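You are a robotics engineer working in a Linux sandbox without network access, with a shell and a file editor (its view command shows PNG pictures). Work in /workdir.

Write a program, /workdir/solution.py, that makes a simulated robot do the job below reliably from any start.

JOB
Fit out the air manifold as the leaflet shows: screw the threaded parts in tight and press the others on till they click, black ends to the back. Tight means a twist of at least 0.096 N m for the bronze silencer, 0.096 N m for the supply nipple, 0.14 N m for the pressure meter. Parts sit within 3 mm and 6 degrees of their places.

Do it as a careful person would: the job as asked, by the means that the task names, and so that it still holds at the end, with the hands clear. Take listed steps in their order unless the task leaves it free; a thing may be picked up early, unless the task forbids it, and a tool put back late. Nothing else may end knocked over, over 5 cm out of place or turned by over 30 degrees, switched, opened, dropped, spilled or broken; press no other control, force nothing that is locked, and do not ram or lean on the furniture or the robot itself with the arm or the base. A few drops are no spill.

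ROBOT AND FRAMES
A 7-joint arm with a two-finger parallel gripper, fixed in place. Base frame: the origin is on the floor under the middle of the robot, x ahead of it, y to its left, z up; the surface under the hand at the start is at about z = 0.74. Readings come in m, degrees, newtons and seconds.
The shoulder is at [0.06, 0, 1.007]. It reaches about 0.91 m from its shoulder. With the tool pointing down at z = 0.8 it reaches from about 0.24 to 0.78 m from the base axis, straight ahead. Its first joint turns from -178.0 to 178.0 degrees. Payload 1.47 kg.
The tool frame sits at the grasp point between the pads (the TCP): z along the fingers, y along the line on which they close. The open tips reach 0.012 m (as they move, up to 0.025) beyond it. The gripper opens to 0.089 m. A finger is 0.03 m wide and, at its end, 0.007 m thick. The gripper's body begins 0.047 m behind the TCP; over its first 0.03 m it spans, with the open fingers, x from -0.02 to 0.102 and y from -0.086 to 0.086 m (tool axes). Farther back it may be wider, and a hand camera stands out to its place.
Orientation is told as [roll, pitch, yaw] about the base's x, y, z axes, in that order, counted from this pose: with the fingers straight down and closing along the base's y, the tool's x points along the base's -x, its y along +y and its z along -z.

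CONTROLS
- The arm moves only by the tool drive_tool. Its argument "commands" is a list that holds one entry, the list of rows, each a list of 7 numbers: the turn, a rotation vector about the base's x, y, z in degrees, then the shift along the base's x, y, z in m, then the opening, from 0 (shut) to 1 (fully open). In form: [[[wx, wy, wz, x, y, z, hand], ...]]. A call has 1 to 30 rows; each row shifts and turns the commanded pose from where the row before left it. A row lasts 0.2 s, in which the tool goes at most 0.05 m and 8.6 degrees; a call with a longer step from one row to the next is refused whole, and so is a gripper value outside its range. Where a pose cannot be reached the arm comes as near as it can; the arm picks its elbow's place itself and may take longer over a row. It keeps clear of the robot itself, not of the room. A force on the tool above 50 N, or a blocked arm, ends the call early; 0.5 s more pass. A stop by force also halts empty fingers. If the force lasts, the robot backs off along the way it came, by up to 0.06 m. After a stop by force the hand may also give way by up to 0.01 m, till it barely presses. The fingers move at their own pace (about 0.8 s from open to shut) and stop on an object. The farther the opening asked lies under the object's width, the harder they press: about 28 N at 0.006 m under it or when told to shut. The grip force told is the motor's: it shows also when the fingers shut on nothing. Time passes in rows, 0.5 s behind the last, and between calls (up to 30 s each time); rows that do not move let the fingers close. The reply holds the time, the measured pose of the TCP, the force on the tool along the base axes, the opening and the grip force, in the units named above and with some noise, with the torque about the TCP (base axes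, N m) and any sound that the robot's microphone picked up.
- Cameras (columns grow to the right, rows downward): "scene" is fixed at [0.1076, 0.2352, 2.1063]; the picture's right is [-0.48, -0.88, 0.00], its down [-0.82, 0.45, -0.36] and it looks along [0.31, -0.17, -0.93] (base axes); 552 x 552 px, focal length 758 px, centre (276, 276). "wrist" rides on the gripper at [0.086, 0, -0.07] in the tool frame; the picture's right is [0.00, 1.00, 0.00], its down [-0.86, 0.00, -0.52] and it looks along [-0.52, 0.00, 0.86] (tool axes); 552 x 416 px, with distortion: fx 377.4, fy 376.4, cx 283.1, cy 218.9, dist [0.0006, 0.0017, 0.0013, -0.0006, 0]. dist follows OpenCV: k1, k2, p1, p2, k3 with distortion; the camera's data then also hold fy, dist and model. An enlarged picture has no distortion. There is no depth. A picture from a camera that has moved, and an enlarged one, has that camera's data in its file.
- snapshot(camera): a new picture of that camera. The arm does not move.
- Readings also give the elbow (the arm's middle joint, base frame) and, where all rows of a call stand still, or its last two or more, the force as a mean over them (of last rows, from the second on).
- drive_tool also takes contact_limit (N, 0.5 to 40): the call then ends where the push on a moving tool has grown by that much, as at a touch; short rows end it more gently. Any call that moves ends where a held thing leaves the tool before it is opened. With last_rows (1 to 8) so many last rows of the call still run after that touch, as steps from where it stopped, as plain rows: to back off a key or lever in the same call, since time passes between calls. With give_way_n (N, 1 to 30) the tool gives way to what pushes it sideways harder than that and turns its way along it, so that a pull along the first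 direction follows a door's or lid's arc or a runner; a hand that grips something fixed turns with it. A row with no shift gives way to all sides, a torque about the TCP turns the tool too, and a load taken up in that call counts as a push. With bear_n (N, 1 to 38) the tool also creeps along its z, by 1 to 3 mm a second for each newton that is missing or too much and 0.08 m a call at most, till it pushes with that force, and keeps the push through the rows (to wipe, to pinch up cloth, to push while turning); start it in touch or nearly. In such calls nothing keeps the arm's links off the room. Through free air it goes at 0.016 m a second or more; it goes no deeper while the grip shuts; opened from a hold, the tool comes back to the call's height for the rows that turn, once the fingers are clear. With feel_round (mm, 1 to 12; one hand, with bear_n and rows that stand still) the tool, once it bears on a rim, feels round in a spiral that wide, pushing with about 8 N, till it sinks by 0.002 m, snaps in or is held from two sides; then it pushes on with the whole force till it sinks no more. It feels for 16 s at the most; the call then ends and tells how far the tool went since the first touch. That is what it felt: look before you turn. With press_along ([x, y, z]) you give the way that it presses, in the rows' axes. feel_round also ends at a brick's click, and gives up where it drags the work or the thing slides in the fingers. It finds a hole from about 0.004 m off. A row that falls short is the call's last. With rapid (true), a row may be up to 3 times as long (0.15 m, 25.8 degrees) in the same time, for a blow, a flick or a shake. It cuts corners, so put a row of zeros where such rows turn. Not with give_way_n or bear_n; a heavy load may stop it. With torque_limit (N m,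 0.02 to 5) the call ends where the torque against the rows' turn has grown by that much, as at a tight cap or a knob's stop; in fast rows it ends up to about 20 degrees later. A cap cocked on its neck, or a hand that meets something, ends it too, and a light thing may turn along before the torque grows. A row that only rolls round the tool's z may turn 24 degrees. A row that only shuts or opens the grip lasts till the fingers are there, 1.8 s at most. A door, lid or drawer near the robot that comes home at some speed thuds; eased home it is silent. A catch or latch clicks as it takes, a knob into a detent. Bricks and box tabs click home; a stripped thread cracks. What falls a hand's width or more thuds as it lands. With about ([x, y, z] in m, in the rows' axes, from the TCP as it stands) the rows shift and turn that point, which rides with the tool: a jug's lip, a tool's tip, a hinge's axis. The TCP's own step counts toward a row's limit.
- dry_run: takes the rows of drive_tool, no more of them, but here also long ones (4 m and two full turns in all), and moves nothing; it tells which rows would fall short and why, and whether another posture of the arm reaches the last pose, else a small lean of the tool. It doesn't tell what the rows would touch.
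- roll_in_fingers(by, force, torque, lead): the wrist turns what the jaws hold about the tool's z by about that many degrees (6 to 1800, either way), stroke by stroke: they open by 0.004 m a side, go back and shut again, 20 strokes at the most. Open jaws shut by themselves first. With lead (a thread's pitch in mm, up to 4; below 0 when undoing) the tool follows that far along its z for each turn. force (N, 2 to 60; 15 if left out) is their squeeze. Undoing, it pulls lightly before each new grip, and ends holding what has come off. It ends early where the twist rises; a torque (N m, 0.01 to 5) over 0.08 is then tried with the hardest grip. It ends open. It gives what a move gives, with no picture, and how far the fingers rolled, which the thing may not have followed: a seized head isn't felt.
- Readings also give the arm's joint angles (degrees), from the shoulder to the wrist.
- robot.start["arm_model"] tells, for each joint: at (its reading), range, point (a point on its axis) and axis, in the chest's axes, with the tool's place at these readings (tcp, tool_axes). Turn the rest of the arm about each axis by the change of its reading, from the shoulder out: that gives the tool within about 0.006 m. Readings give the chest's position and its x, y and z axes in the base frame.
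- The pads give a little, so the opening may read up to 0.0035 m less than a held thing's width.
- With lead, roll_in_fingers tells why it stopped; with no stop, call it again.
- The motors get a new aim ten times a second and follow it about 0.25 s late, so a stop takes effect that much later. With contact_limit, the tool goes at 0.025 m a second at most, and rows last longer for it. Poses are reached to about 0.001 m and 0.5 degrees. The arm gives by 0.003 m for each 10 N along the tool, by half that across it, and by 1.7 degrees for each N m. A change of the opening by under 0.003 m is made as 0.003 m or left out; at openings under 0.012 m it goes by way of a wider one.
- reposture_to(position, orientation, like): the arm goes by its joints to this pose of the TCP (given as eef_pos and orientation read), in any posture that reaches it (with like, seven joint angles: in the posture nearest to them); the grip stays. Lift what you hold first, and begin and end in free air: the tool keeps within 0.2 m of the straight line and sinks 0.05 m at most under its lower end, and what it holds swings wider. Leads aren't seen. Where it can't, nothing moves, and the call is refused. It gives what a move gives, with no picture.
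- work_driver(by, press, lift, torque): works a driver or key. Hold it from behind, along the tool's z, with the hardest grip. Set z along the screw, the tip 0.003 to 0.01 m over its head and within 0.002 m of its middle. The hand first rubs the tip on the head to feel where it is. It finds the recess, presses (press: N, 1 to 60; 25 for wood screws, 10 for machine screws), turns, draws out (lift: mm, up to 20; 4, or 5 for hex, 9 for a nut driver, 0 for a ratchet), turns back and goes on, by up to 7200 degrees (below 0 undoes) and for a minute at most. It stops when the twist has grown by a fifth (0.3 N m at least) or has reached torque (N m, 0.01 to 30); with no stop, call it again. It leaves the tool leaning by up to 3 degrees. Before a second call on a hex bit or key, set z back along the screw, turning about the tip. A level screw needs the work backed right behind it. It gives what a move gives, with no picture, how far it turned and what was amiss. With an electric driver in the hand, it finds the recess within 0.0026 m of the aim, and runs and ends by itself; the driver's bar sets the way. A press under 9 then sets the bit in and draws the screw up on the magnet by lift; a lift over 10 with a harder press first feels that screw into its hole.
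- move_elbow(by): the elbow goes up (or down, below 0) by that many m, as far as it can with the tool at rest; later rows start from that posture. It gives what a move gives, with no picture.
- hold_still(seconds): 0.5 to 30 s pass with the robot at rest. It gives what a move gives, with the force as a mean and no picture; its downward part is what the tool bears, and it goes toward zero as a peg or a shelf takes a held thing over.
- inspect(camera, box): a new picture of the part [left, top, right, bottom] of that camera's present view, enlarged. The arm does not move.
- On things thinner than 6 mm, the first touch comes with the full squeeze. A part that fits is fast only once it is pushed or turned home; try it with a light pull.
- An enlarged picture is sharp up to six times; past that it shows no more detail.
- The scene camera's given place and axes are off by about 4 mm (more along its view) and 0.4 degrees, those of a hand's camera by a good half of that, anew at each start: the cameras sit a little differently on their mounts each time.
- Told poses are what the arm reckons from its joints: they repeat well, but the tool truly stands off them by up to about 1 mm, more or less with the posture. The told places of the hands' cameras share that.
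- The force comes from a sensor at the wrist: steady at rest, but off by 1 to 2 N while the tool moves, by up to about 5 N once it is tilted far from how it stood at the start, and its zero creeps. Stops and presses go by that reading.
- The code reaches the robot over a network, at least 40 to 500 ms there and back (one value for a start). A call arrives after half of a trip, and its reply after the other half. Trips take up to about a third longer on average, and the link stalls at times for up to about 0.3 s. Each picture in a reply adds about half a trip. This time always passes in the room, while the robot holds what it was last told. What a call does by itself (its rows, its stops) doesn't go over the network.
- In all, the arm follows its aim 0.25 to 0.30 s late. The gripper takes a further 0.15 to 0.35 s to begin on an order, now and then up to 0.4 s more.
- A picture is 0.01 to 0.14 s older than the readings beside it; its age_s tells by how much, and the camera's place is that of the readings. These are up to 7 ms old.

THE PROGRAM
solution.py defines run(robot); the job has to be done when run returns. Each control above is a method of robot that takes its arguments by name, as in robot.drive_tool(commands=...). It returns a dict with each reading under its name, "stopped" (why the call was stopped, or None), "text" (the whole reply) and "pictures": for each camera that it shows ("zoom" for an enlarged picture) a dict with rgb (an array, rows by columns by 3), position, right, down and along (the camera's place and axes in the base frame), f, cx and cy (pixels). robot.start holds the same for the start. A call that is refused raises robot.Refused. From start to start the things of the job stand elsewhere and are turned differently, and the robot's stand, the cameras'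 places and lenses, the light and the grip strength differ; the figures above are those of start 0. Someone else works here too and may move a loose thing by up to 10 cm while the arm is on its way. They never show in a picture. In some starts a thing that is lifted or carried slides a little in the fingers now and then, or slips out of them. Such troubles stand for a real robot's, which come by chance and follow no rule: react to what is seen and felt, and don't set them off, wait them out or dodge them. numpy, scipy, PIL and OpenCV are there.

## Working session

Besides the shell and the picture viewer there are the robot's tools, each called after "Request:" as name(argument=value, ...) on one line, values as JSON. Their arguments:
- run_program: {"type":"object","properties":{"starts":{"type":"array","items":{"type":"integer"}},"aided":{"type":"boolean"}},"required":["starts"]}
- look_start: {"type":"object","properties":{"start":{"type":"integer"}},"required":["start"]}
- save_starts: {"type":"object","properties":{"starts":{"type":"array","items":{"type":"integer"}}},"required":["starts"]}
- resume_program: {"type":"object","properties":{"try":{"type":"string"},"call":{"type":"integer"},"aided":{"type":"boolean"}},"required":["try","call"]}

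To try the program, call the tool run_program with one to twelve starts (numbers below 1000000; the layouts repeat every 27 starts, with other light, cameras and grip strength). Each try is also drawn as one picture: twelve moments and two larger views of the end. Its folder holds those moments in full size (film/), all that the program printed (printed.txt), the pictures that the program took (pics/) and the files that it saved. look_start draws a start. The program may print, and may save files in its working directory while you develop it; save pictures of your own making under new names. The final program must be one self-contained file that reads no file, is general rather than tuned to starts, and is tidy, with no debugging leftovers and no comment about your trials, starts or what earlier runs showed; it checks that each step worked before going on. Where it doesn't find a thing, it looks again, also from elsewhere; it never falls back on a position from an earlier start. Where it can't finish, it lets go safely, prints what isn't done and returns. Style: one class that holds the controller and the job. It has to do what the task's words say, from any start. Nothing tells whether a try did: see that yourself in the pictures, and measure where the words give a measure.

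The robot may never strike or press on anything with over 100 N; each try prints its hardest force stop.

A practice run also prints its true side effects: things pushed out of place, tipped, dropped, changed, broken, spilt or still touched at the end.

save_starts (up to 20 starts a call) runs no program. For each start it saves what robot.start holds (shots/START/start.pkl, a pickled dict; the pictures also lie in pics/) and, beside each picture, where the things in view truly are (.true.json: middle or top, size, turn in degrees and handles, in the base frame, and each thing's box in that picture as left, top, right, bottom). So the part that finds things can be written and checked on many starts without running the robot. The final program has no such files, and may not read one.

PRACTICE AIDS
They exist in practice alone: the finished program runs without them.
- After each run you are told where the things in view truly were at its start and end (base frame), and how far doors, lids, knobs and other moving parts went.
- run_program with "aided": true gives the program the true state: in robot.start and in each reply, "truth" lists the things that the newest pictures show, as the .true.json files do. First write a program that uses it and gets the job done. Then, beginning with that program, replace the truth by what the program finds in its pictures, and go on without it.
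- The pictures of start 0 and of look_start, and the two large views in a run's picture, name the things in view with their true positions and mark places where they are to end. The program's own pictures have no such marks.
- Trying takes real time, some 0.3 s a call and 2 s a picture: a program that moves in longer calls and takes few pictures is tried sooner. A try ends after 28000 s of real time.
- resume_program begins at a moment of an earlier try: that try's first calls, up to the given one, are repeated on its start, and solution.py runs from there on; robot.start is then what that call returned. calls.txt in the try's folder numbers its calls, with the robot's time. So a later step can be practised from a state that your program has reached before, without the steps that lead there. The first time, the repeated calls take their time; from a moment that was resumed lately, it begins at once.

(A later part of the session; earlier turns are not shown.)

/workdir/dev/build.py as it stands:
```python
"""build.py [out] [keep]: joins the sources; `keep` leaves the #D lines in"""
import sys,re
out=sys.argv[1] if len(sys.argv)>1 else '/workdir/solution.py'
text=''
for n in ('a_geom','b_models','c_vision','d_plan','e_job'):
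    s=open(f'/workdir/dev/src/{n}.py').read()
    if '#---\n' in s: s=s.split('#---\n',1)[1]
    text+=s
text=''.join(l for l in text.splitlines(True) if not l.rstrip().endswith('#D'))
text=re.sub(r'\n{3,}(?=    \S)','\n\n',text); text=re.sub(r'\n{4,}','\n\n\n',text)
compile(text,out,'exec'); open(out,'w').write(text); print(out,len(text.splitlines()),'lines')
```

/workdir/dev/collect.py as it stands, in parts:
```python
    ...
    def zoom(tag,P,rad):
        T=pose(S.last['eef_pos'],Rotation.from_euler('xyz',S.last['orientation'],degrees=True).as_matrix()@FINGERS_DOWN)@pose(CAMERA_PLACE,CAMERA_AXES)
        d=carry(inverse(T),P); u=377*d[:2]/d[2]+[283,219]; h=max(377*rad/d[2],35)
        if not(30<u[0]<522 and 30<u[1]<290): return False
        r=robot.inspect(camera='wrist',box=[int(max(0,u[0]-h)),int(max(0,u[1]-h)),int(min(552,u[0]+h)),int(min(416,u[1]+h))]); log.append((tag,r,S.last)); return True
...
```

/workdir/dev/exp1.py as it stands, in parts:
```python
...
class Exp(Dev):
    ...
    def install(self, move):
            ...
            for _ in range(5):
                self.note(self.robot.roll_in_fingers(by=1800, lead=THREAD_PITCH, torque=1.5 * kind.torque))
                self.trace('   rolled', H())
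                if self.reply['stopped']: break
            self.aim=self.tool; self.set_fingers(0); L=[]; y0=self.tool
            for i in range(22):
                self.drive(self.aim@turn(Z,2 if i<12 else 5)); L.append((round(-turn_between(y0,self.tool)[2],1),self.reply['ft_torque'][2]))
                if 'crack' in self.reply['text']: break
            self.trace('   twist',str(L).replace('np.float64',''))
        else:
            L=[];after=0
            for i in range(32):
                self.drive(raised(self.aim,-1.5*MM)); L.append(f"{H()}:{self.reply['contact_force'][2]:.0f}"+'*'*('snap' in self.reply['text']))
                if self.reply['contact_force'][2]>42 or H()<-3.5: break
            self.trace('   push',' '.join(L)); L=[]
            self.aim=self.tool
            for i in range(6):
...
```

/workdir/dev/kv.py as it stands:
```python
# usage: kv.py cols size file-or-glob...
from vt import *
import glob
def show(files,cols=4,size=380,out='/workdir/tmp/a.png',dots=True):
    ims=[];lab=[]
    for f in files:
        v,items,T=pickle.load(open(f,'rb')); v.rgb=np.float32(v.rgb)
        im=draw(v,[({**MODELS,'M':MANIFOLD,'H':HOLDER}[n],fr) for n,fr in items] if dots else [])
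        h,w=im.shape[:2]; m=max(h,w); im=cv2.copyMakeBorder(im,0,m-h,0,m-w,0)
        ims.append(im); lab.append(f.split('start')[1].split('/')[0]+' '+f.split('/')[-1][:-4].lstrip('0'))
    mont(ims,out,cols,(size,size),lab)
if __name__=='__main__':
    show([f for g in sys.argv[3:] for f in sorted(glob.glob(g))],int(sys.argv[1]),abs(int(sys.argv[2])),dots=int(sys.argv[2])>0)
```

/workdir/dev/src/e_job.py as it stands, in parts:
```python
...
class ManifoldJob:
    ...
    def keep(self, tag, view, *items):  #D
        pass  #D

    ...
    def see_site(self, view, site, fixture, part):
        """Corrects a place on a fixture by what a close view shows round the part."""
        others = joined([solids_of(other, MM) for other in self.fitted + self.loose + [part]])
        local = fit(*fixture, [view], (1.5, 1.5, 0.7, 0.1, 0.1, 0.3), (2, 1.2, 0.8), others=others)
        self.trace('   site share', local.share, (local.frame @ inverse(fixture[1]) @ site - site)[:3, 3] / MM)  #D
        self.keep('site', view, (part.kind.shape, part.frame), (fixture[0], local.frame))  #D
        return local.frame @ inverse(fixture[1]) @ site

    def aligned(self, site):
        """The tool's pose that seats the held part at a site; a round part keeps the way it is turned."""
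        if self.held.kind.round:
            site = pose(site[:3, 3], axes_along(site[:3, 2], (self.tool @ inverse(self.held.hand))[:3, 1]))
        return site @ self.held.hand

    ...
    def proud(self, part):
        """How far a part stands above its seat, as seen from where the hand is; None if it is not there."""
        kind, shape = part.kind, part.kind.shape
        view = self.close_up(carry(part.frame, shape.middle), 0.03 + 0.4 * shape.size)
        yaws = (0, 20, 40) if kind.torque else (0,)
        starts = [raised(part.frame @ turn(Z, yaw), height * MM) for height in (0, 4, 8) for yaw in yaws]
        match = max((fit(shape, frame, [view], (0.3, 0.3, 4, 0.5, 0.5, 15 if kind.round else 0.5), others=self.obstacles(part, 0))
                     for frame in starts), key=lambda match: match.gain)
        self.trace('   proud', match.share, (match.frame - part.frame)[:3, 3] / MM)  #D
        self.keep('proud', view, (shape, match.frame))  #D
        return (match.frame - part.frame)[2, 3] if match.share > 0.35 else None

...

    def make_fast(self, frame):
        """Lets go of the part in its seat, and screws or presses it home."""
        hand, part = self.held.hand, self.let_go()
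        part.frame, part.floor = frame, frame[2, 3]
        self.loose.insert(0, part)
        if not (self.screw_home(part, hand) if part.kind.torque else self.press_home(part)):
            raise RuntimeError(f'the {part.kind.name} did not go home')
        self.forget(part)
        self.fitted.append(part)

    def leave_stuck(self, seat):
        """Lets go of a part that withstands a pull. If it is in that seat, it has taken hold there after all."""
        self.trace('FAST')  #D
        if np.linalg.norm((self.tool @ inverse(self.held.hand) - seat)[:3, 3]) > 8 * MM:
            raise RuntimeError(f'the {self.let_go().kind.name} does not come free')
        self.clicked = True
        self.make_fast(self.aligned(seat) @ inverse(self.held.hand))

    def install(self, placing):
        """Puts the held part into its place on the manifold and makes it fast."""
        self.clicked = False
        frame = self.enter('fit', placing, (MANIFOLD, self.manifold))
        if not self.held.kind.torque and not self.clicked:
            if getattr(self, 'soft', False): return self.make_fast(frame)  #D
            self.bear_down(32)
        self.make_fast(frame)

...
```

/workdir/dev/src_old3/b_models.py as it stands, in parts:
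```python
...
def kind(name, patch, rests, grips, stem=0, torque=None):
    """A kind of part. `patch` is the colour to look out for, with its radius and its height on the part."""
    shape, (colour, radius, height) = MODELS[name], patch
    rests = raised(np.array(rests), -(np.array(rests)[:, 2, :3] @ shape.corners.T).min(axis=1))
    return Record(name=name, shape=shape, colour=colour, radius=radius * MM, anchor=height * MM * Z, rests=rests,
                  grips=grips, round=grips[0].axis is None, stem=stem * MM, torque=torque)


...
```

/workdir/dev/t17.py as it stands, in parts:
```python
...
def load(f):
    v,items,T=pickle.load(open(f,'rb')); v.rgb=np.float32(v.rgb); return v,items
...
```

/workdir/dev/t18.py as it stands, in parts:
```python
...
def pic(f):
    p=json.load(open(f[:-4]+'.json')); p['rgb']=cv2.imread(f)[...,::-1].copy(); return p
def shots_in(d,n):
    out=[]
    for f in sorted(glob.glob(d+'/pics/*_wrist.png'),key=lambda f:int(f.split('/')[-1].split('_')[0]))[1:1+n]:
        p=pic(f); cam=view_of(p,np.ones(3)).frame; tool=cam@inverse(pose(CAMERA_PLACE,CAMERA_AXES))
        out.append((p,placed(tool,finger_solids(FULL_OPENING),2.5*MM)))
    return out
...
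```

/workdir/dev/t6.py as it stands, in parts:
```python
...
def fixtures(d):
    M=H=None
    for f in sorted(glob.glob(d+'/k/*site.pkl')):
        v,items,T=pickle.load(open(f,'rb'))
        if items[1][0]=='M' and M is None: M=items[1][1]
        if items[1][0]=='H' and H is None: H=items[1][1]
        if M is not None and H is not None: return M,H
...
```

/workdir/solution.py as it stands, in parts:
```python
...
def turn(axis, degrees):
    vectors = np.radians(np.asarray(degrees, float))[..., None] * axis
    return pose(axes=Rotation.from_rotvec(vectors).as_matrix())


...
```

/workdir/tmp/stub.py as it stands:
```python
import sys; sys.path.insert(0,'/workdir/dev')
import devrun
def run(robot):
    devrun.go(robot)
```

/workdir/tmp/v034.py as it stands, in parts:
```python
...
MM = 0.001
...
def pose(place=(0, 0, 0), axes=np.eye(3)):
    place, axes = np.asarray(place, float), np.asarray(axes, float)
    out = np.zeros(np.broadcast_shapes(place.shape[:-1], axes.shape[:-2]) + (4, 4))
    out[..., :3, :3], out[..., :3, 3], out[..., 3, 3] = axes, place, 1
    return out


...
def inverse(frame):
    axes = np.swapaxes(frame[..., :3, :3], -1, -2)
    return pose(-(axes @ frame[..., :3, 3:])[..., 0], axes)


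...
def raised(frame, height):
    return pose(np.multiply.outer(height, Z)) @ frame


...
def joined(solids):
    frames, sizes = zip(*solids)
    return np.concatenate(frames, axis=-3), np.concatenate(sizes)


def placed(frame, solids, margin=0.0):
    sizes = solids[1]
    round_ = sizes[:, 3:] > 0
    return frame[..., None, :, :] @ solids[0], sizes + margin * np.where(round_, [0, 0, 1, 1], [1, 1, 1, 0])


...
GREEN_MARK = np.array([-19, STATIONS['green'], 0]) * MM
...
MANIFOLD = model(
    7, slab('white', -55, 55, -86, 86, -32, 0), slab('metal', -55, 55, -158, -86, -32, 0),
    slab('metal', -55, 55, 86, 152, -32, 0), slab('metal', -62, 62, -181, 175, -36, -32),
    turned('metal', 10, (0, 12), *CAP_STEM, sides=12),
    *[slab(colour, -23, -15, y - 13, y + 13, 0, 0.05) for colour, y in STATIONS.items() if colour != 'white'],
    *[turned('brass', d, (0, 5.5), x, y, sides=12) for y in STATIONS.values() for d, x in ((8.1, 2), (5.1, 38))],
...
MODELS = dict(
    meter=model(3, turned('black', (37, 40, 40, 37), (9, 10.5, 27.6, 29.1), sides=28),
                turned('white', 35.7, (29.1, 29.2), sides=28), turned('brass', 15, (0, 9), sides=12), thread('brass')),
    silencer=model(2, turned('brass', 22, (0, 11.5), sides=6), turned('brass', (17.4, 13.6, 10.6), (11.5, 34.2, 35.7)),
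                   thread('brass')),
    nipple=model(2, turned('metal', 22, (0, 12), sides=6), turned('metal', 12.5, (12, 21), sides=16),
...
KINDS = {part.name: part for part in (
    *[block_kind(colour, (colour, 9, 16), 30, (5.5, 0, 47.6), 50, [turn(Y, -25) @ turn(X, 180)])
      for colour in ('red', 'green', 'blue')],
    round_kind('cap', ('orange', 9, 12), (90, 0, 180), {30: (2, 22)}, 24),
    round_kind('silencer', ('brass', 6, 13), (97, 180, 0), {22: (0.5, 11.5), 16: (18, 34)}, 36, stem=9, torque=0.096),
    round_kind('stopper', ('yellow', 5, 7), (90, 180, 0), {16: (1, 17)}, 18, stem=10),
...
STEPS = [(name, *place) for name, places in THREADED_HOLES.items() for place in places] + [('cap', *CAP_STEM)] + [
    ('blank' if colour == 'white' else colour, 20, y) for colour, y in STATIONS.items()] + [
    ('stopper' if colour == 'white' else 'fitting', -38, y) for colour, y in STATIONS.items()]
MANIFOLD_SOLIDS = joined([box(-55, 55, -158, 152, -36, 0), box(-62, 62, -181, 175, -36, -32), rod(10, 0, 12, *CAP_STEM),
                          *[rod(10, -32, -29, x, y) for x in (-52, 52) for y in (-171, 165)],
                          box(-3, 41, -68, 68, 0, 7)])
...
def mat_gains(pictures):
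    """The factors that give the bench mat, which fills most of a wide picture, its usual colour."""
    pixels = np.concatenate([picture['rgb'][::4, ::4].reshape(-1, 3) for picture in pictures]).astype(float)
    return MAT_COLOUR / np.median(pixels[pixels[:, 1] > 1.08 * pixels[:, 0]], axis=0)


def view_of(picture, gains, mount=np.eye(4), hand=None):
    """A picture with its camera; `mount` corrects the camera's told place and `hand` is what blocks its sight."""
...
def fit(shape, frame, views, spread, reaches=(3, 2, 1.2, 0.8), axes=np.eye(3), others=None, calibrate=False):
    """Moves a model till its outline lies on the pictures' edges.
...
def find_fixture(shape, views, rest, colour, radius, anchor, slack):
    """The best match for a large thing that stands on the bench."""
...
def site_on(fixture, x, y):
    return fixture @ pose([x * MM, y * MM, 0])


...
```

```bash
cd /workdir; d=runs/035_start112; awk '$2<520' $d/calls.txt | grep -E -A4 "roll_in" | tr '\n' ';' | cut -c1-1500; echo; python3 - <<'E'
import glob,cv2,numpy as np
d='/workdir/runs/035_start112'
calls=[l.split() for l in open(d+'/calls.txt')]
ids=[]
for i,c in enumerate(calls):
    if c[3]=='roll_in_fingers' and float(c[1])<520:
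        j=next(k for k in range(i,len(calls)) if calls[k][3]=='inspect')
        if j not in ids: ids.append(j)
ims=[]
for j in ids[:8]:
    f=glob.glob(f'{d}/pics/{int(calls[j][0]):03d}_*.png'); print(calls[j],f)
    if f: ims.append(cv2.resize(cv2.imread(f[0]),(400,400)))
ims+=[np.zeros_like(ims[0])]*(8-len(ims))
cv2.imwrite('/workdir/tmp/a.png',np.vstack([np.hstack(ims[i:i+4]) for i in range(0,8,4)]))
E
```

```text
66 156.0 s roll_in_fingers;67 156.8 s reposture_to;68 157.9 s drive_tool;69 191.6 s roll_in_fingers;70 193.2 s drive_tool;71 193.4 s inspect;72 194.6 s drive_tool;73 196.5 s reposture_to;--;92 231.2 s roll_in_fingers;93 232.9 s drive_tool;94 233.0 s inspect;95 234.2 s drive_tool;96 235.4 s reposture_to;--;116 269.8 s roll_in_fingers;117 271.5 s drive_tool;118 271.7 s inspect;119 272.9 s drive_tool;120 274.1 s reposture_to;--;140 310.6 s roll_in_fingers;141 312.3 s drive_tool;142 312.4 s inspect;143 313.6 s drive_tool;144 315.0 s reposture_to;--;163 348.8 s roll_in_fingers;164 350.4 s drive_tool;165 350.6 s inspect;166 351.8 s drive_tool;167 353.3 s reposture_to;--;187 388.0 s roll_in_fingers;188 389.7 s drive_tool;189 389.9 s inspect;190 392.3 s reposture_to;191 393.4 s hold_still;

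['71', '193.4', 's', 'inspect'] []
['94', '233.0', 's', 'inspect'] ['/workdir/runs/035_start112/pics/094_zoom.png']
['118', '271.7', 's', 'inspect'] []
['142', '312.4', 's', 'inspect'] []
['165', '350.6', 's', 'inspect'] ['/workdir/runs/035_start112/pics/165_zoom.png']
['189', '389.9', 's', 'inspect'] []
```

View /workdir/tmp/a.png

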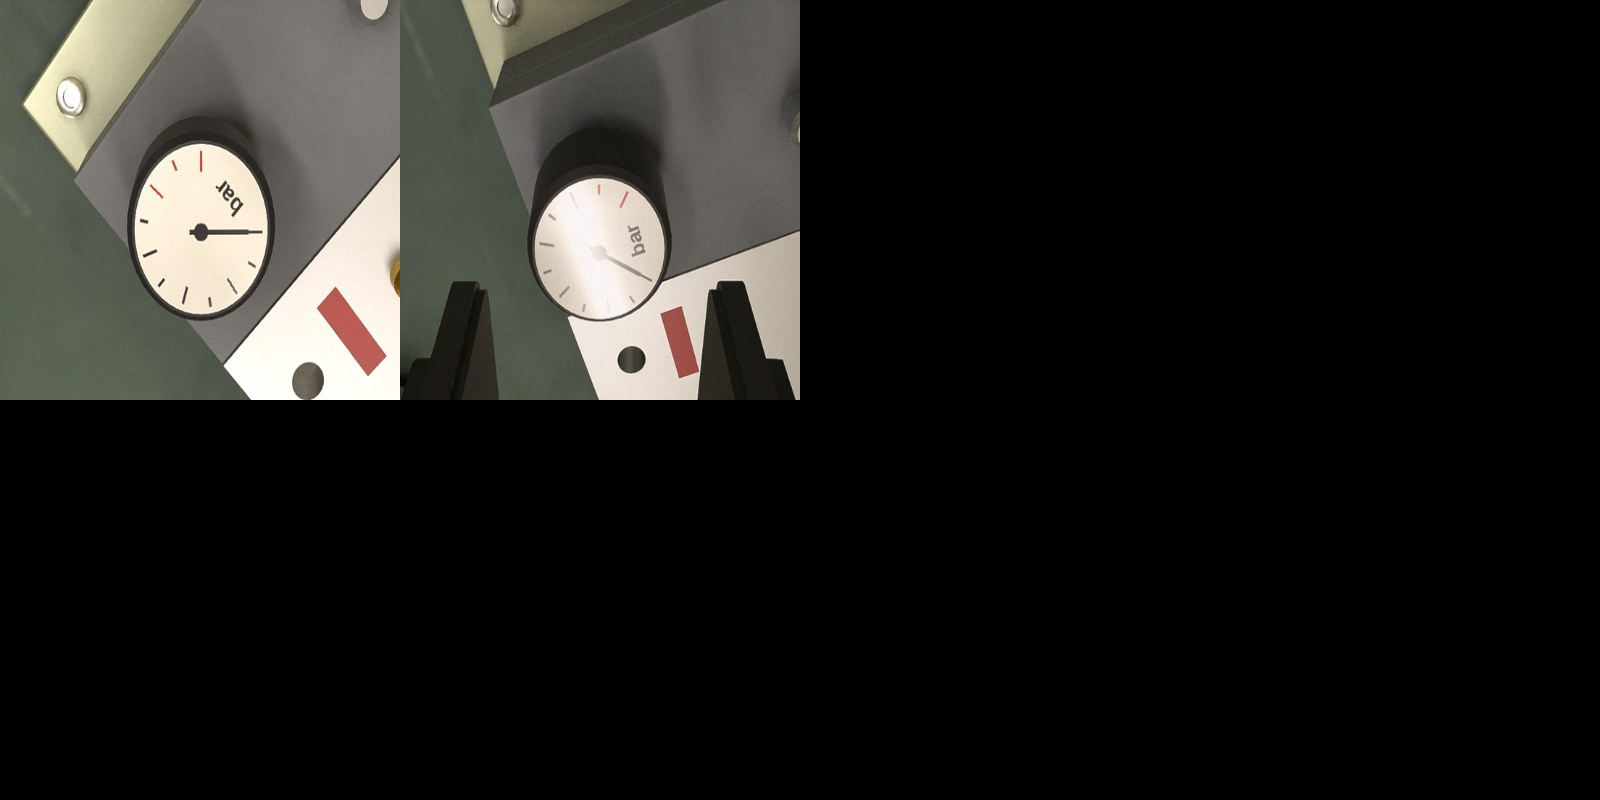

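```bash
cd /workdir; sed 's/devrun.go(robot)/devrun.go(robot,[0])/' tmp/stub.py > solution.py; cat solution.py; grep -h " proud " runs/03[12]_start*/out.txt | wc -l; for f in runs/03[12]_start*/out.txt; do awk '/=====/{n=$3} / proud /{gsub(/[\[\],]/,""); print n, $3, $6}' $f; done | sort | awk '{k=$1; c[k]++; s[k]+=$3; if(!(k in mx)||$3>mx[k])mx[k]=$3; if(!(k in mn)||$3<mn[k])mn[k]=$3; if(!(k in sh)||$2<sh[k])sh[k]=$2} END{for(k in c) print k,c[k],"mean",s[k]/c[k],"min",mn[k],"max",mx[k],"least share",sh[k]}'
```

```text
import sys; sys.path.insert(0,'/workdir/dev')
import devrun
def run(robot):
    devrun.go(robot,[0])
319
cap 24 mean 0.520833 min -0.96 max 1.13 least share 0.98
fitting 72 mean -0.171528 min -0.81 max 1.3 least share 0.86
red 27 mean -0.0403704 min -0.61 max 1.06 least share 0.6
nipple 25 mean 0.5444 min -0.14 max 1.57 least share 0.64
meter 24 mean 0.333333 min -0.72 max 1.55 least share 0.84
stopper 24 mean -0.23875 min -0.76 max 0.34 least share 0.95
blank 24 mean -0.16625 min -0.49 max 0.34 least share 0.88
silencer 48 mean 0.00791667 min -1.15 max 1.29 least share 0.87
green 24 mean -0.122917 min -0.89 max 1.14 least share 0.52
blue 27 mean -0.0355556 min -0.7 max 1.6 least share 0.6
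```

Request:
run_program(starts=[112], aided=true)

```text
start 112: the program ran to its end; ended at 197 s after 75 calls; force stops 0; side effects: none; picture: runs/036_start112/film.png
truly, at the start (base frame, m): red solenoid valve middle [0.386, 0.106, 0.752], turned 43.0 degrees; green solenoid valve middle [0.656, 0.481, 0.752], turned 18.0 degrees; blue solenoid valve middle [0.322, 0.319, 0.752], turned -162.0 degrees; blanking plate middle [0.504, 0.291, 0.749], turned 135.0 degrees; hose fitting middle [0.664, -0.266, 0.748], turned -51.0 degrees; hose fitting middle [0.641, -0.034, 0.748], turned -24.0 degrees; hose fitting middle [0.436, 0.028, 0.748], turned 142.0 degrees; port stopper middle [0.408, -0.421, 0.748], turned -124.0 degrees; bronze silencer middle [0.694, 0.139, 0.749], turned 122.0 degrees; bronze silencer middle [0.706, -0.028, 0.749], turned 64.0 degrees; supply nipple middle [0.599, -0.414, 0.75], turned 134.0 degrees; pressure meter middle [0.51, -0.141, 0.759], turned 30.0 degrees; regulator cap middle [0.439, 0.424, 0.752], turned 54.0 degrees
truly, at the end (base frame, m): red solenoid valve middle [0.386, 0.106, 0.752], turned 43.0 degrees; green solenoid valve middle [0.656, 0.481, 0.752], turned 18.0 degrees; blue solenoid valve middle [0.322, 0.319, 0.752], turned -162.0 degrees; blanking plate middle [0.504, 0.291, 0.749], turned 135.0 degrees; hose fitting middle [0.664, -0.266, 0.748], turned -51.0 degrees; hose fitting middle [0.641, -0.034, 0.748], turned -24.0 degrees; hose fitting middle [0.436, 0.028, 0.748], turned 142.0 degrees; port stopper middle [0.408, -0.421, 0.748], turned -124.0 degrees; bronze silencer middle [0.694, 0.139, 0.749], turned 122.0 degrees; bronze silencer middle [0.706, -0.028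, 0.749], turned 64.0 degrees; supply nipple middle [0.599, -0.414, 0.75], turned 134.0 degrees; pressure meter middle [0.535, 0.172, 0.786], turned 91.0 degrees; regulator cap middle [0.439, 0.424, 0.752], turned 54.0 degrees; valve block leaflet middle [0.849, 0.069, 0.873], turned -86.0 degrees
```

```bash
cd /workdir; cp tmp/v034.py solution.py; cut -c1-220 runs/036_start112/out.txt | tail -32; cd dev; python3 kv.py 2 700 '../runs/036_start112/k/*site*' '../runs/036_start112/k/*proud*'
```

```text
   19.0 first 0.93 1.0
   37.2 leaflet [824.92, 70.84, 876.69] 93.66
   37.2 fixtures 0.95 0.98 0.74 [565.23, 49.69, 776.45] [565.5, -272.61, 758.23] mount [-0.2, 0.44, 0.85]
   37.2 missing []
   37.2 ===== meter -30 122 cpu 8.46
   48.5 study meter shares 0.93 0.85 tilt 0.1 at [510.5, -141.56, 759.86] low 0.3
   48.5 plan meter fit  w 40.0 theta 0.07 lean 0.08 costs 0.25 0.11 early 0.0
   56.8    hover share 0.81 shift [0.06, -0.11, 0.07] [-0.02, -0.06, -0.09]
   60.4    down [0.04, 0.26, -0.41] False [-0.1, -0.1, 0.3]
   61.9    grip 39.5 [-0.2, -0.1, 0.5]
   64.9    carry 10 0.85
   74.9    held shares [0.82, 0.83, 0.19] shift [-0.29, 0.49, -0.34] turn [-0.11, -0.03, 0.04]
   74.9    site share 1.0 [-0.47, 0.29, -0.06]
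   79.4    beside True 0.56
   85.5    entry True [-0.15, 0.17, 4.0] early 0.0 [0.3, -0.3, 0.3]
   86.8    upright [-0.43, 0.0, 0.5] [0.12, 0.05, 0.0]
  154.2    >> ['fingers rolled: 1010.0', 'strokes: 7'] F [0.0, -0.3, 0.5] w 0.06 z 0.81
  154.2    rolled 1010.0 [0.63, 0.2, -2.9]
  155.1    upright [-0.63, -0.2, 0.0] [0.09, -1.03, -0.0]
  189.5    >> ['fingers rolled: 63.0', 'strokes: 4', 'stopped: the twist at the wrist rose to the torque asked for'] F [0.0, -0.2, 0.4] w 0.06 z 0.81
  189.5    rolled 1073.0 [0.53, 0.5, -0.5]
  191.2    proud 0.91 [0.43, -0.04, 0.68]
all parts are fitted
  196.8 END cpu 11.8
```

View /workdir/tmp/a.png

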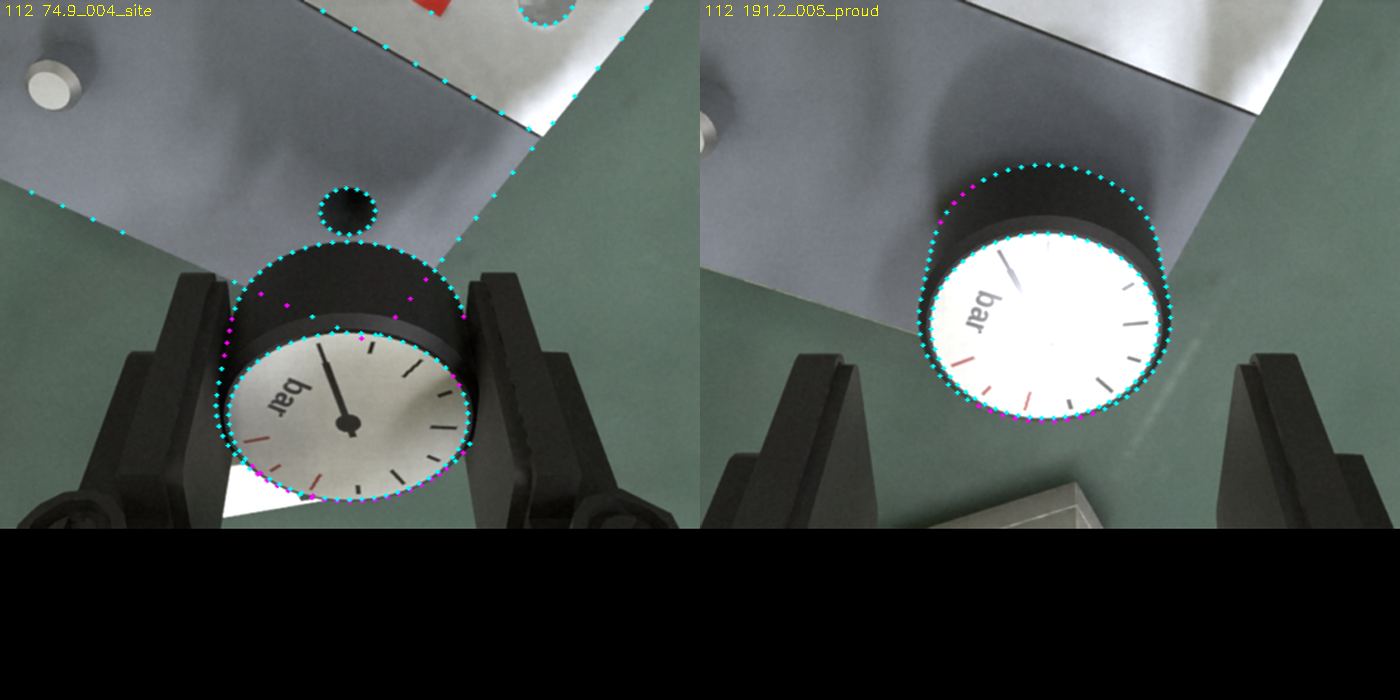

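```bash
cd /workdir; d=runs/035_start112; ls $d/pics | grep png | sort -n | awk -F_ '$1>55 && $1<200' | tr '\n' ' '; echo; awk '$1>55 && $1<200 && ($4=="inspect"||$4=="snapshot"){print $1}' $d/calls.txt | tr '\n' ' '; python3 - <<'E'
import glob,cv2,numpy as np
d='/workdir/runs/035_start112'
fs=[f for f in sorted(glob.glob(d+'/pics/*zoom.png'),key=lambda f:int(f.split('/')[-1].split('_')[0])) if 55<int(f.split('/')[-1].split('_')[0])<260][:24]
ims=[cv2.putText(cv2.resize(cv2.imread(f),(300,226)),f.split('/')[-1][:3],(4,18),0,.6,(0,255,255),2) for f in fs]
ims+=[np.zeros_like(ims[0])]*(24-len(ims))
cv2.imwrite('/workdir/tmp/a.png',np.vstack([np.hstack(ims[i:i+6]) for i in range(0,24,6)]))
E
```

```text
069_zoom.png 087_zoom.png 091_wrist.png 094_zoom.png 098_zoom.png 102_zoom.png 113_zoom.png 117_wrist.png 120_zoom.png 123_zoom.png 129_zoom.png 139_zoom.png 143_wrist.png 146_zoom.png 149_zoom.png 155_zoom.png 165_zoom.png 169_wrist.png 172_zoom.png 175_zoom.png 180_zoom.png 190_zoom.png 194_wrist.png 197_zoom.png 
57 71 75 78 81 85 94 98 101 104 109 118 122 125 128 133 142 146 149 152 156 165 169 172 175 180 189 192 195 
```

View /workdir/tmp/a.png

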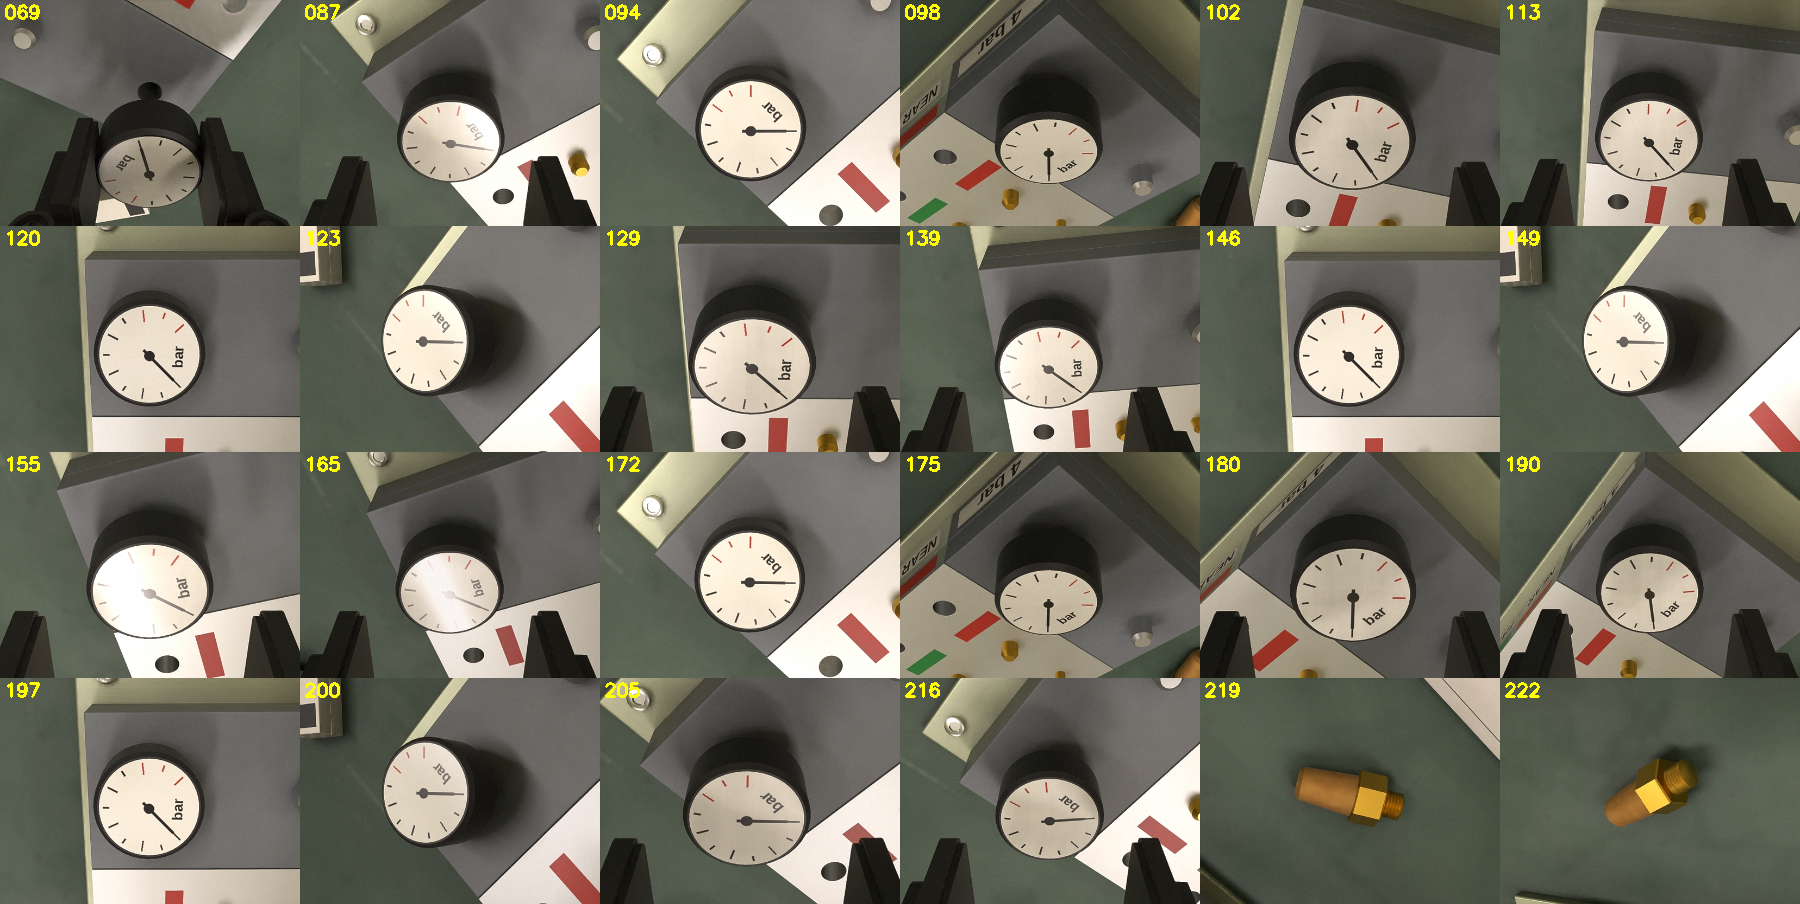

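```bash
cd /workdir/dev; cat > t22.py <<'E'
from t18 import *
d='/workdir/runs/035_start112'; level=.74
allshots=shots_in(d,10); shots=allshots[:6]; g=mat_gains([p for p,_ in shots]); V=lambda s,m=np.eye(4):[view_of(p,g,m,h) for p,h in s]
m=find_fixture(MANIFOLD, V(shots), pose((level + 0.036) * Z), 'green', 4 * MM, GREEN_MARK, 0.01)
cal=lambda f,vs:fit(MANIFOLD,raised(f,level+.036-f[2,3]),vs,(5,5,2,.2,.2,1),(9,6,4,3,2,1.2,.8,.8),calibrate=True)
c=cal(m.frame,V(shots)); n=cal(c.frame,V(allshots,c.mount)); mount=c.mount@n.mount; M=n.frame
print(M[:3,3]/MM,mount[:3,3]/MM)
seat=site_on(M,-30,122); shape=MODELS['meter']; fx=placed(M,MANIFOLD_SOLIDS)
for k in (87,113,139,165,190,216):
    p=pic(f'{d}/pics/{k:03d}_zoom.png'); v=view_of(p,g,mount,None)
    out=[]
    for h in (0,4,8):
        f=fit(shape,raised(seat,h*MM),[v],(0.3,0.3,4,.5,.5,15),others=fx); out.append((round(f.share,2),round(f.gain/MM),((f.frame-seat)[:3,3]/MM).round(1).tolist()))
    loc=fit(MANIFOLD,M,[v],(1.5,1.5,.7,.1,.1,.3),(2,1.2,.8),others=placed(seat,shape.solids,MM)); s2=loc.frame@inverse(M)@seat
    f=max((fit(shape,raised(s2,h*MM),[v],(0.3,0.3,4,.5,.5,15),others=fx) for h in (0,4,8)),key=lambda m:m.gain)
    print(k,out[0],'| site',round(loc.share,2),((s2-seat)[:3,3]/MM).round(1),'->',((f.frame-s2)[:3,3]/MM).round(1), 'cam',(v.frame[:3,3]-seat[:3,3]).round(3))
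E
python3 t22.py | sed 's/np.float64//g'
```

```text
[565.19421848  50.02719604 776.42422591] [-0.30106982  1.3067651   0.80013675]
87 ((0.91), 153, [0.1, -0.4, 2.0]) | site 0.81 [-0.8 -1.8  0. ] -> [0.1 0.1 0.5] cam [0.047 0.069 0.149]
113 ((0.86), 139, [-0.0, -0.2, 2.7]) | site 0.94 [-0.1 -2.2  0. ] -> [0.1 0.2 0.9] cam [-0.011  0.083  0.151]
139 ((0.82), 128, [-0.0, -0.2, 2.7]) | site 0.96 [-0.5 -2.2 -0.1] -> [0.1 0.2 0.8] cam [0.007 0.082 0.151]
165 ((0.79), 121, [0.0, -0.2, 2.8]) | site 0.91 [-0.7 -2.2  0. ] -> [0.1 0.2 0.7] cam [0.027 0.078 0.15 ]
190 ((0.68), 91, [-0.2, -0.2, 3.0]) | site 0.74 [ 0.6 -2.2 -0.2] -> [-0.1  0.2  0.8] cam [-0.052  0.066  0.15 ]
216 ((0.93), 158, [-0.1, -0.3, 2.0]) | site 0.82 [-1.3 -1.2  0.2] -> [0.2 0.1 0.6] cam [0.064 0.052 0.15 ]
```

```bash
cd /workdir/dev; grep -n "def fixtures" -A8 t6.py; cat > t23.py <<'E'
import os; os.environ['OMP_NUM_THREADS']=os.environ['OPENBLAS_NUM_THREADS']='1'
from t6 import *
from e_job import *
import collections
R=collections.defaultdict(list)
for d in sorted(glob.glob('/workdir/runs/03[12]_start*')):
    M,H=fixtures(d); fitted={}
    for f in sorted(glob.glob(d+'/k/*proud.pkl')):
        v,items,T=pickle.load(open(f,'rb')); v.rgb=np.float32(v.rgb); name,fr=items[0]; kind=KINDS[name]; shape=kind.shape
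        st=min((s for s in STEPS if s[0]==name),key=lambda s:np.linalg.norm((site_on(M,*s[1:])-fr)[:2,3])); seat=site_on(M,*st[1:])
        fitted.pop(st,None); me=pose(seat[:3,3],fr[:3,:3])
        near=joined([placed(x,KINDS[s[0]].shape.solids,MM) for s,x in {**fitted,st:me}.items()])
        loc=fit(MANIFOLD,M,[v],(1.5,1.5,.7,.1,.1,.3),(2,1.2,.8),others=near); s2=pose((loc.frame@inverse(M)@seat)[:3,3],fr[:3,:3])
        oth=joined([placed(M,MANIFOLD_SOLIDS)]+[placed(x,KINDS[s[0]].shape.solids) for s,x in fitted.items()])
        m=max((fit(shape,raised(s2,h*MM),[v],(0.3,0.3,4,.5,.5,15 if kind.round else .5),others=oth) for h in (0,4,8)),key=lambda m:m.gain)
        R[name].append(((fr-seat)[2,3]/MM,(m.frame-s2)[2,3]/MM,loc.share,m.share)); fitted[st]=me
for n,a in R.items():
    a=np.array(a); print(n,len(a),'old',a[:,0].min().round(1),a[:,0].max().round(1),a[:,0].std().round(2),'new',a[:,1].min().round(1),np.sort(a[:,1])[-4:].round(1),a[:,1].std().round(2),'site',a[:,2].min().round(2),'share',a[:,3].min().round(2))
E
python3 t23.py
```

```text
5:def fixtures(d):
6-    M=H=None
7-    for f in sorted(glob.glob(d+'/k/*site.pkl')):
8-        v,items,T=pickle.load(open(f,'rb'))
9-        if items[1][0]=='M' and M is None: M=items[1][1]
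10-        if items[1][0]=='H' and H is None: H=items[1][1]
11-        if M is not None and H is not None: return M,H
12-def work(f):
13-    M,H=fixtures(f.split('/k/')[0])
meter 24 old -0.7 1.5 0.51 new -0.6 [0.5 0.5 0.7 0.8] 0.3 site 0.73 share 0.85
silencer 48 old -1.3 1.6 0.64 new -0.6 [0.4 0.4 0.5 0.5] 0.22 site 0.63 share 0.86
nipple 25 old -0.4 1.9 0.6 new 0.1 [0.6 0.6 0.7 1.1] 0.21 site 0.54 share 0.65
cap 24 old -0.8 1.1 0.46 new -0.3 [1.  1.1 1.1 1.3] 0.42 site 0.76 share 0.94
red 27 old -1.2 1.3 0.54 new -0.4 [0.4 0.8 1.  1.3] 0.41 site 0.9 share 0.65
green 24 old -0.9 1.3 0.45 new -0.5 [0.1 0.1 0.5 1. ] 0.31 site 0.8 share 0.52
blue 27 old -0.7 2.1 0.63 new -0.5 [1.1 1.2 1.3 1.4] 0.52 site 0.84 share 0.61
blank 24 old -0.9 0.8 0.38 new -0.4 [-0.1 -0.1 -0.   0.2] 0.13 site 0.9 share 0.88
fitting 72 old -1.0 2.0 0.47 new -0.5 [0.  0.  0.1 1.3] 0.21 site 0.5 share 0.86
stopper 24 old -1.2 1.0 0.48 new -0.9 [-0.1 -0.1 -0.1 -0. ] 0.21 site 0.59 share 0.96
```

```bash
cd /workdir; python3 - <<'E'
p='dev/src/e_job.py'
s=open(p).read()
def rep(old,new):
    global s
    assert s.count(old)==1,old
    s=s.replace(old,new)
rep('''        """How far a part stands above its seat, as seen from where the hand is; None if it is not there."""''',
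    '''        """How far a part stands above its seat, both as seen from where the hand is; None if it is not there."""''')
rep('''        yaws = (0, 20, 40) if kind.torque else (0,)
        starts = [raised(part.frame @ turn(Z, yaw), height * MM) for height in (0, 4, 8) for yaw in yaws]
''','''        seated = pose(self.see_site(view, part.seat, (MANIFOLD, self.manifold), part)[:3, 3], part.frame[:3, :3])
        yaws = (0, 20, 40) if kind.torque else (0,)
        starts = [raised(seated @ turn(Z, yaw), height * MM) for height in (0, 4, 8) for yaw in yaws]
''')
rep('''match.share, (match.frame - part.frame)[:3, 3] / MM)  #D
        self.keep('proud\'''','''match.share, (match.frame - seated)[:3, 3] / MM)  #D
        self.keep('proud\'''')
rep('''        return (match.frame - part.frame)[2, 3] if match.share''','''        return (match.frame - seated)[2, 3] if match.share''')
rep('''    def make_fast(self, frame):''','''    def make_fast(self, frame, seat):''')
rep('''        part.frame, part.floor = frame, frame[2, 3]
''','''        part.frame, part.floor, part.seat = frame, frame[2, 3], seat
''')
rep('''        self.make_fast(self.aligned(seat) @ inverse(self.held.hand))''','''        self.make_fast(self.aligned(seat) @ inverse(self.held.hand), seat)''')
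rep('''return self.make_fast(frame)  #D''','''return self.make_fast(frame, placing.site)  #D''')
rep('''        self.make_fast(frame)
''','''        self.make_fast(frame, placing.site)
''')
open(p,'w').write(s)
E
python3 dev/build.py; cp solution.py tmp/v037.py; python3 -c "import solution"; sed -n '/# -* fitting$/,$p' solution.py
```

```text
/workdir/solution.py 1708 lines
    # ------------------------------------------------------------ fitting

    def proud(self, part):
        """How far a part stands above its seat, both as seen from where the hand is; None if it is not there."""
        kind, shape = part.kind, part.kind.shape
        view = self.close_up(carry(part.frame, shape.middle), 0.03 + 0.4 * shape.size)
        seated = pose(self.see_site(view, part.seat, (MANIFOLD, self.manifold), part)[:3, 3], part.frame[:3, :3])
        yaws = (0, 20, 40) if kind.torque else (0,)
        starts = [raised(seated @ turn(Z, yaw), height * MM) for height in (0, 4, 8) for yaw in yaws]
        match = max((fit(shape, frame, [view], (0.3, 0.3, 4, 0.5, 0.5, 15 if kind.round else 0.5), others=self.obstacles(part, 0))
                     for frame in starts), key=lambda match: match.gain)
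        return (match.frame - seated)[2, 3] if match.share > 0.35 else None

    def screw_home(self, part, hand):
        """Turns a part, with the hand upright on its axis, till it takes twice the twist asked for.

        A twist that comes before the thread's end is only believed if it comes again after the hand is set anew."""
        rolled = 0
        for _ in range(6):
            left = max(THREAD_DEGREES - rolled, 0)
            upright = pose(carry(part.frame, hand[2, 3] * Z), axes_along(-part.frame[:3, 2], self.tool[:3, 1]))
            lowest = left / 360 * THREAD_PITCH * MM + tips_below(upright, self.width, part.frame[2, 3])
            upright = raised(upright, max(self.tool[2, 3] - upright[2, 3], lowest))
            self.drive(upright)
            self.note(self.robot.roll_in_fingers(by=left + 420, lead=THREAD_PITCH, torque=2 * part.kind.torque))
            tight, further = 'twist' in str(self.reply['stopped']), abs(self.reply['fingers rolled'])
            rolled += further
            self.relax()
            if tight and (rolled > THREAD_DEGREES - 60 or further < 20):
                break
        self.rise()
        height = self.proud(part)
        return tight and (rolled > 700 if height is None else height < 2.5 * MM)

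    def press_home(self, part):
        """Presses a part home with the shut fingertips, unless it has clicked already."""
        kind = part.kind
        self.rise()
        height = self.proud(part)
        hands = pose(kind.crown + tip_reach(0) * Z) @ turn(Z, [90, -90]) @ pose(axes=FINGERS_DOWN)
        for _ in range(2):
            if self.clicked or height is None:
                break
            options = [(placing, hand) for hand in hands for placing in placings(
                self.arm, self.posture, kind, 'fit', hand, 0, part.frame[None], self.level, self.obstacles(part))[:1]]
            if not options:
                break
            placing, hand = min(options, key=lambda option: option[0].cost)
            goal = placing.frame @ hand
            self.travel(placing.posture, raised(goal, HOVER))
            self.set_fingers(0)
            self.settle(raised(goal, kind.lead + 4 * MM))
            if self.lower(goal[2, 3] - 3 * MM, 4):
                self.push(-unit(part.frame[:3, :3] @ (kind.crown * [1.6, 1.6, 1])))
            self.drive(raised(goal, HOVER), stride=0.012)
            height = self.proud(part)
        return self.clicked and (height is None or height < 3 * MM)

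    def make_fast(self, frame, seat):
        """Lets go of the part in its seat, and screws or presses it home."""
        hand, part = self.held.hand, self.let_go()
        part.frame, part.floor, part.seat = frame, frame[2, 3], seat
        self.loose.insert(0, part)
        if not (self.screw_home(part, hand) if part.kind.torque else self.press_home(part)):
            raise RuntimeError(f'the {part.kind.name} did not go home')
        self.forget(part)
        self.fitted.append(part)

    def leave_stuck(self, seat):
        """Lets go of a part that withstands a pull. If it is in that seat, it has taken hold there after all."""
        if np.linalg.norm((self.tool @ inverse(self.held.hand) - seat)[:3, 3]) > 8 * MM:
            raise RuntimeError(f'the {self.let_go().kind.name} does not come free')
        self.clicked = True
        self.make_fast(self.aligned(seat) @ inverse(self.held.hand), seat)

    def install(self, placing):
        """Puts the held part into its place on the manifold and makes it fast."""
        self.clicked = False
        frame = self.enter('fit', placing, (MANIFOLD, self.manifold))
        if not self.held.kind.torque and not self.clicked:
            self.bear_down(32)
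        self.make_fast(frame, placing.site)

    # ------------------------------------------------------------ the steps

    def do_step(self, name, x, y):
        """Brings a part of that kind to its seat, in as many moves as it takes. Returns whether that was done.

        Having to lay the part down more than once counts as a failure, so that other grasps and places get their turn."""
        kind, seat, lays, self.failed = KINDS[name], site_on(self.manifold, x, y), 0, []
        if name in self.lost and all(part.kind is not kind for part in self.loose):
            self.lost.remove(name)
        for _ in range(MOVES_PER_STEP):
            move = None
            try:
                if self.trouble is not None:
                    self.empty_hand()
                    self.scan(self.trouble)
                    self.trouble = None
                self.search()
                move = self.next_move(kind, seat, lays)
                if not move:
                    print(f'{name}: not found')
                    break
                if not self.pick(move):
                    self.leave_stuck(seat)
                    return True
                if move.purpose == 'fit':
                    self.install(move.placing)
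                    return True
                self.put_down(move.purpose, move.placing)
                if move.purpose == 'lay' and move.part.kind is kind:
                    self.failed += [move] * bool(lays)
                    lays += 1
            except self.setbacks as setback:
                print(f'{name}: {setback}; trying again')
                self.trouble = self.tool[:3, 3]
                self.failed += [move] * bool(move)
        return False

    def empty_hand(self):
        self.back_off()
        if self.held:
            self.put_aside()

    def withdraw(self):
        """Ends with the hand empty, open and well above the work."""
        for _ in range(3):
            try:
                self.empty_hand()
                self.face(self.manifold[:3, 3], 0.36, above=10)
                self.set_fingers(FULL_OPENING)
                return
            except self.setbacks as setback:
                print(f'withdrawing: {setback}')

    def run(self):
        undone = STEPS
        try:
            self.survey()
        except self.setbacks as setback:
            print(f'giving up: {setback}')
        else:
            for _ in range(2):
                undone = [step for step in undone if not self.do_step(*step)]
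            self.withdraw()
        print('not fitted: ' + ', '.join(name for name, _, _ in undone) if undone else 'all parts are fitted')


def run(robot):
    ManifoldJob(robot).run()
```

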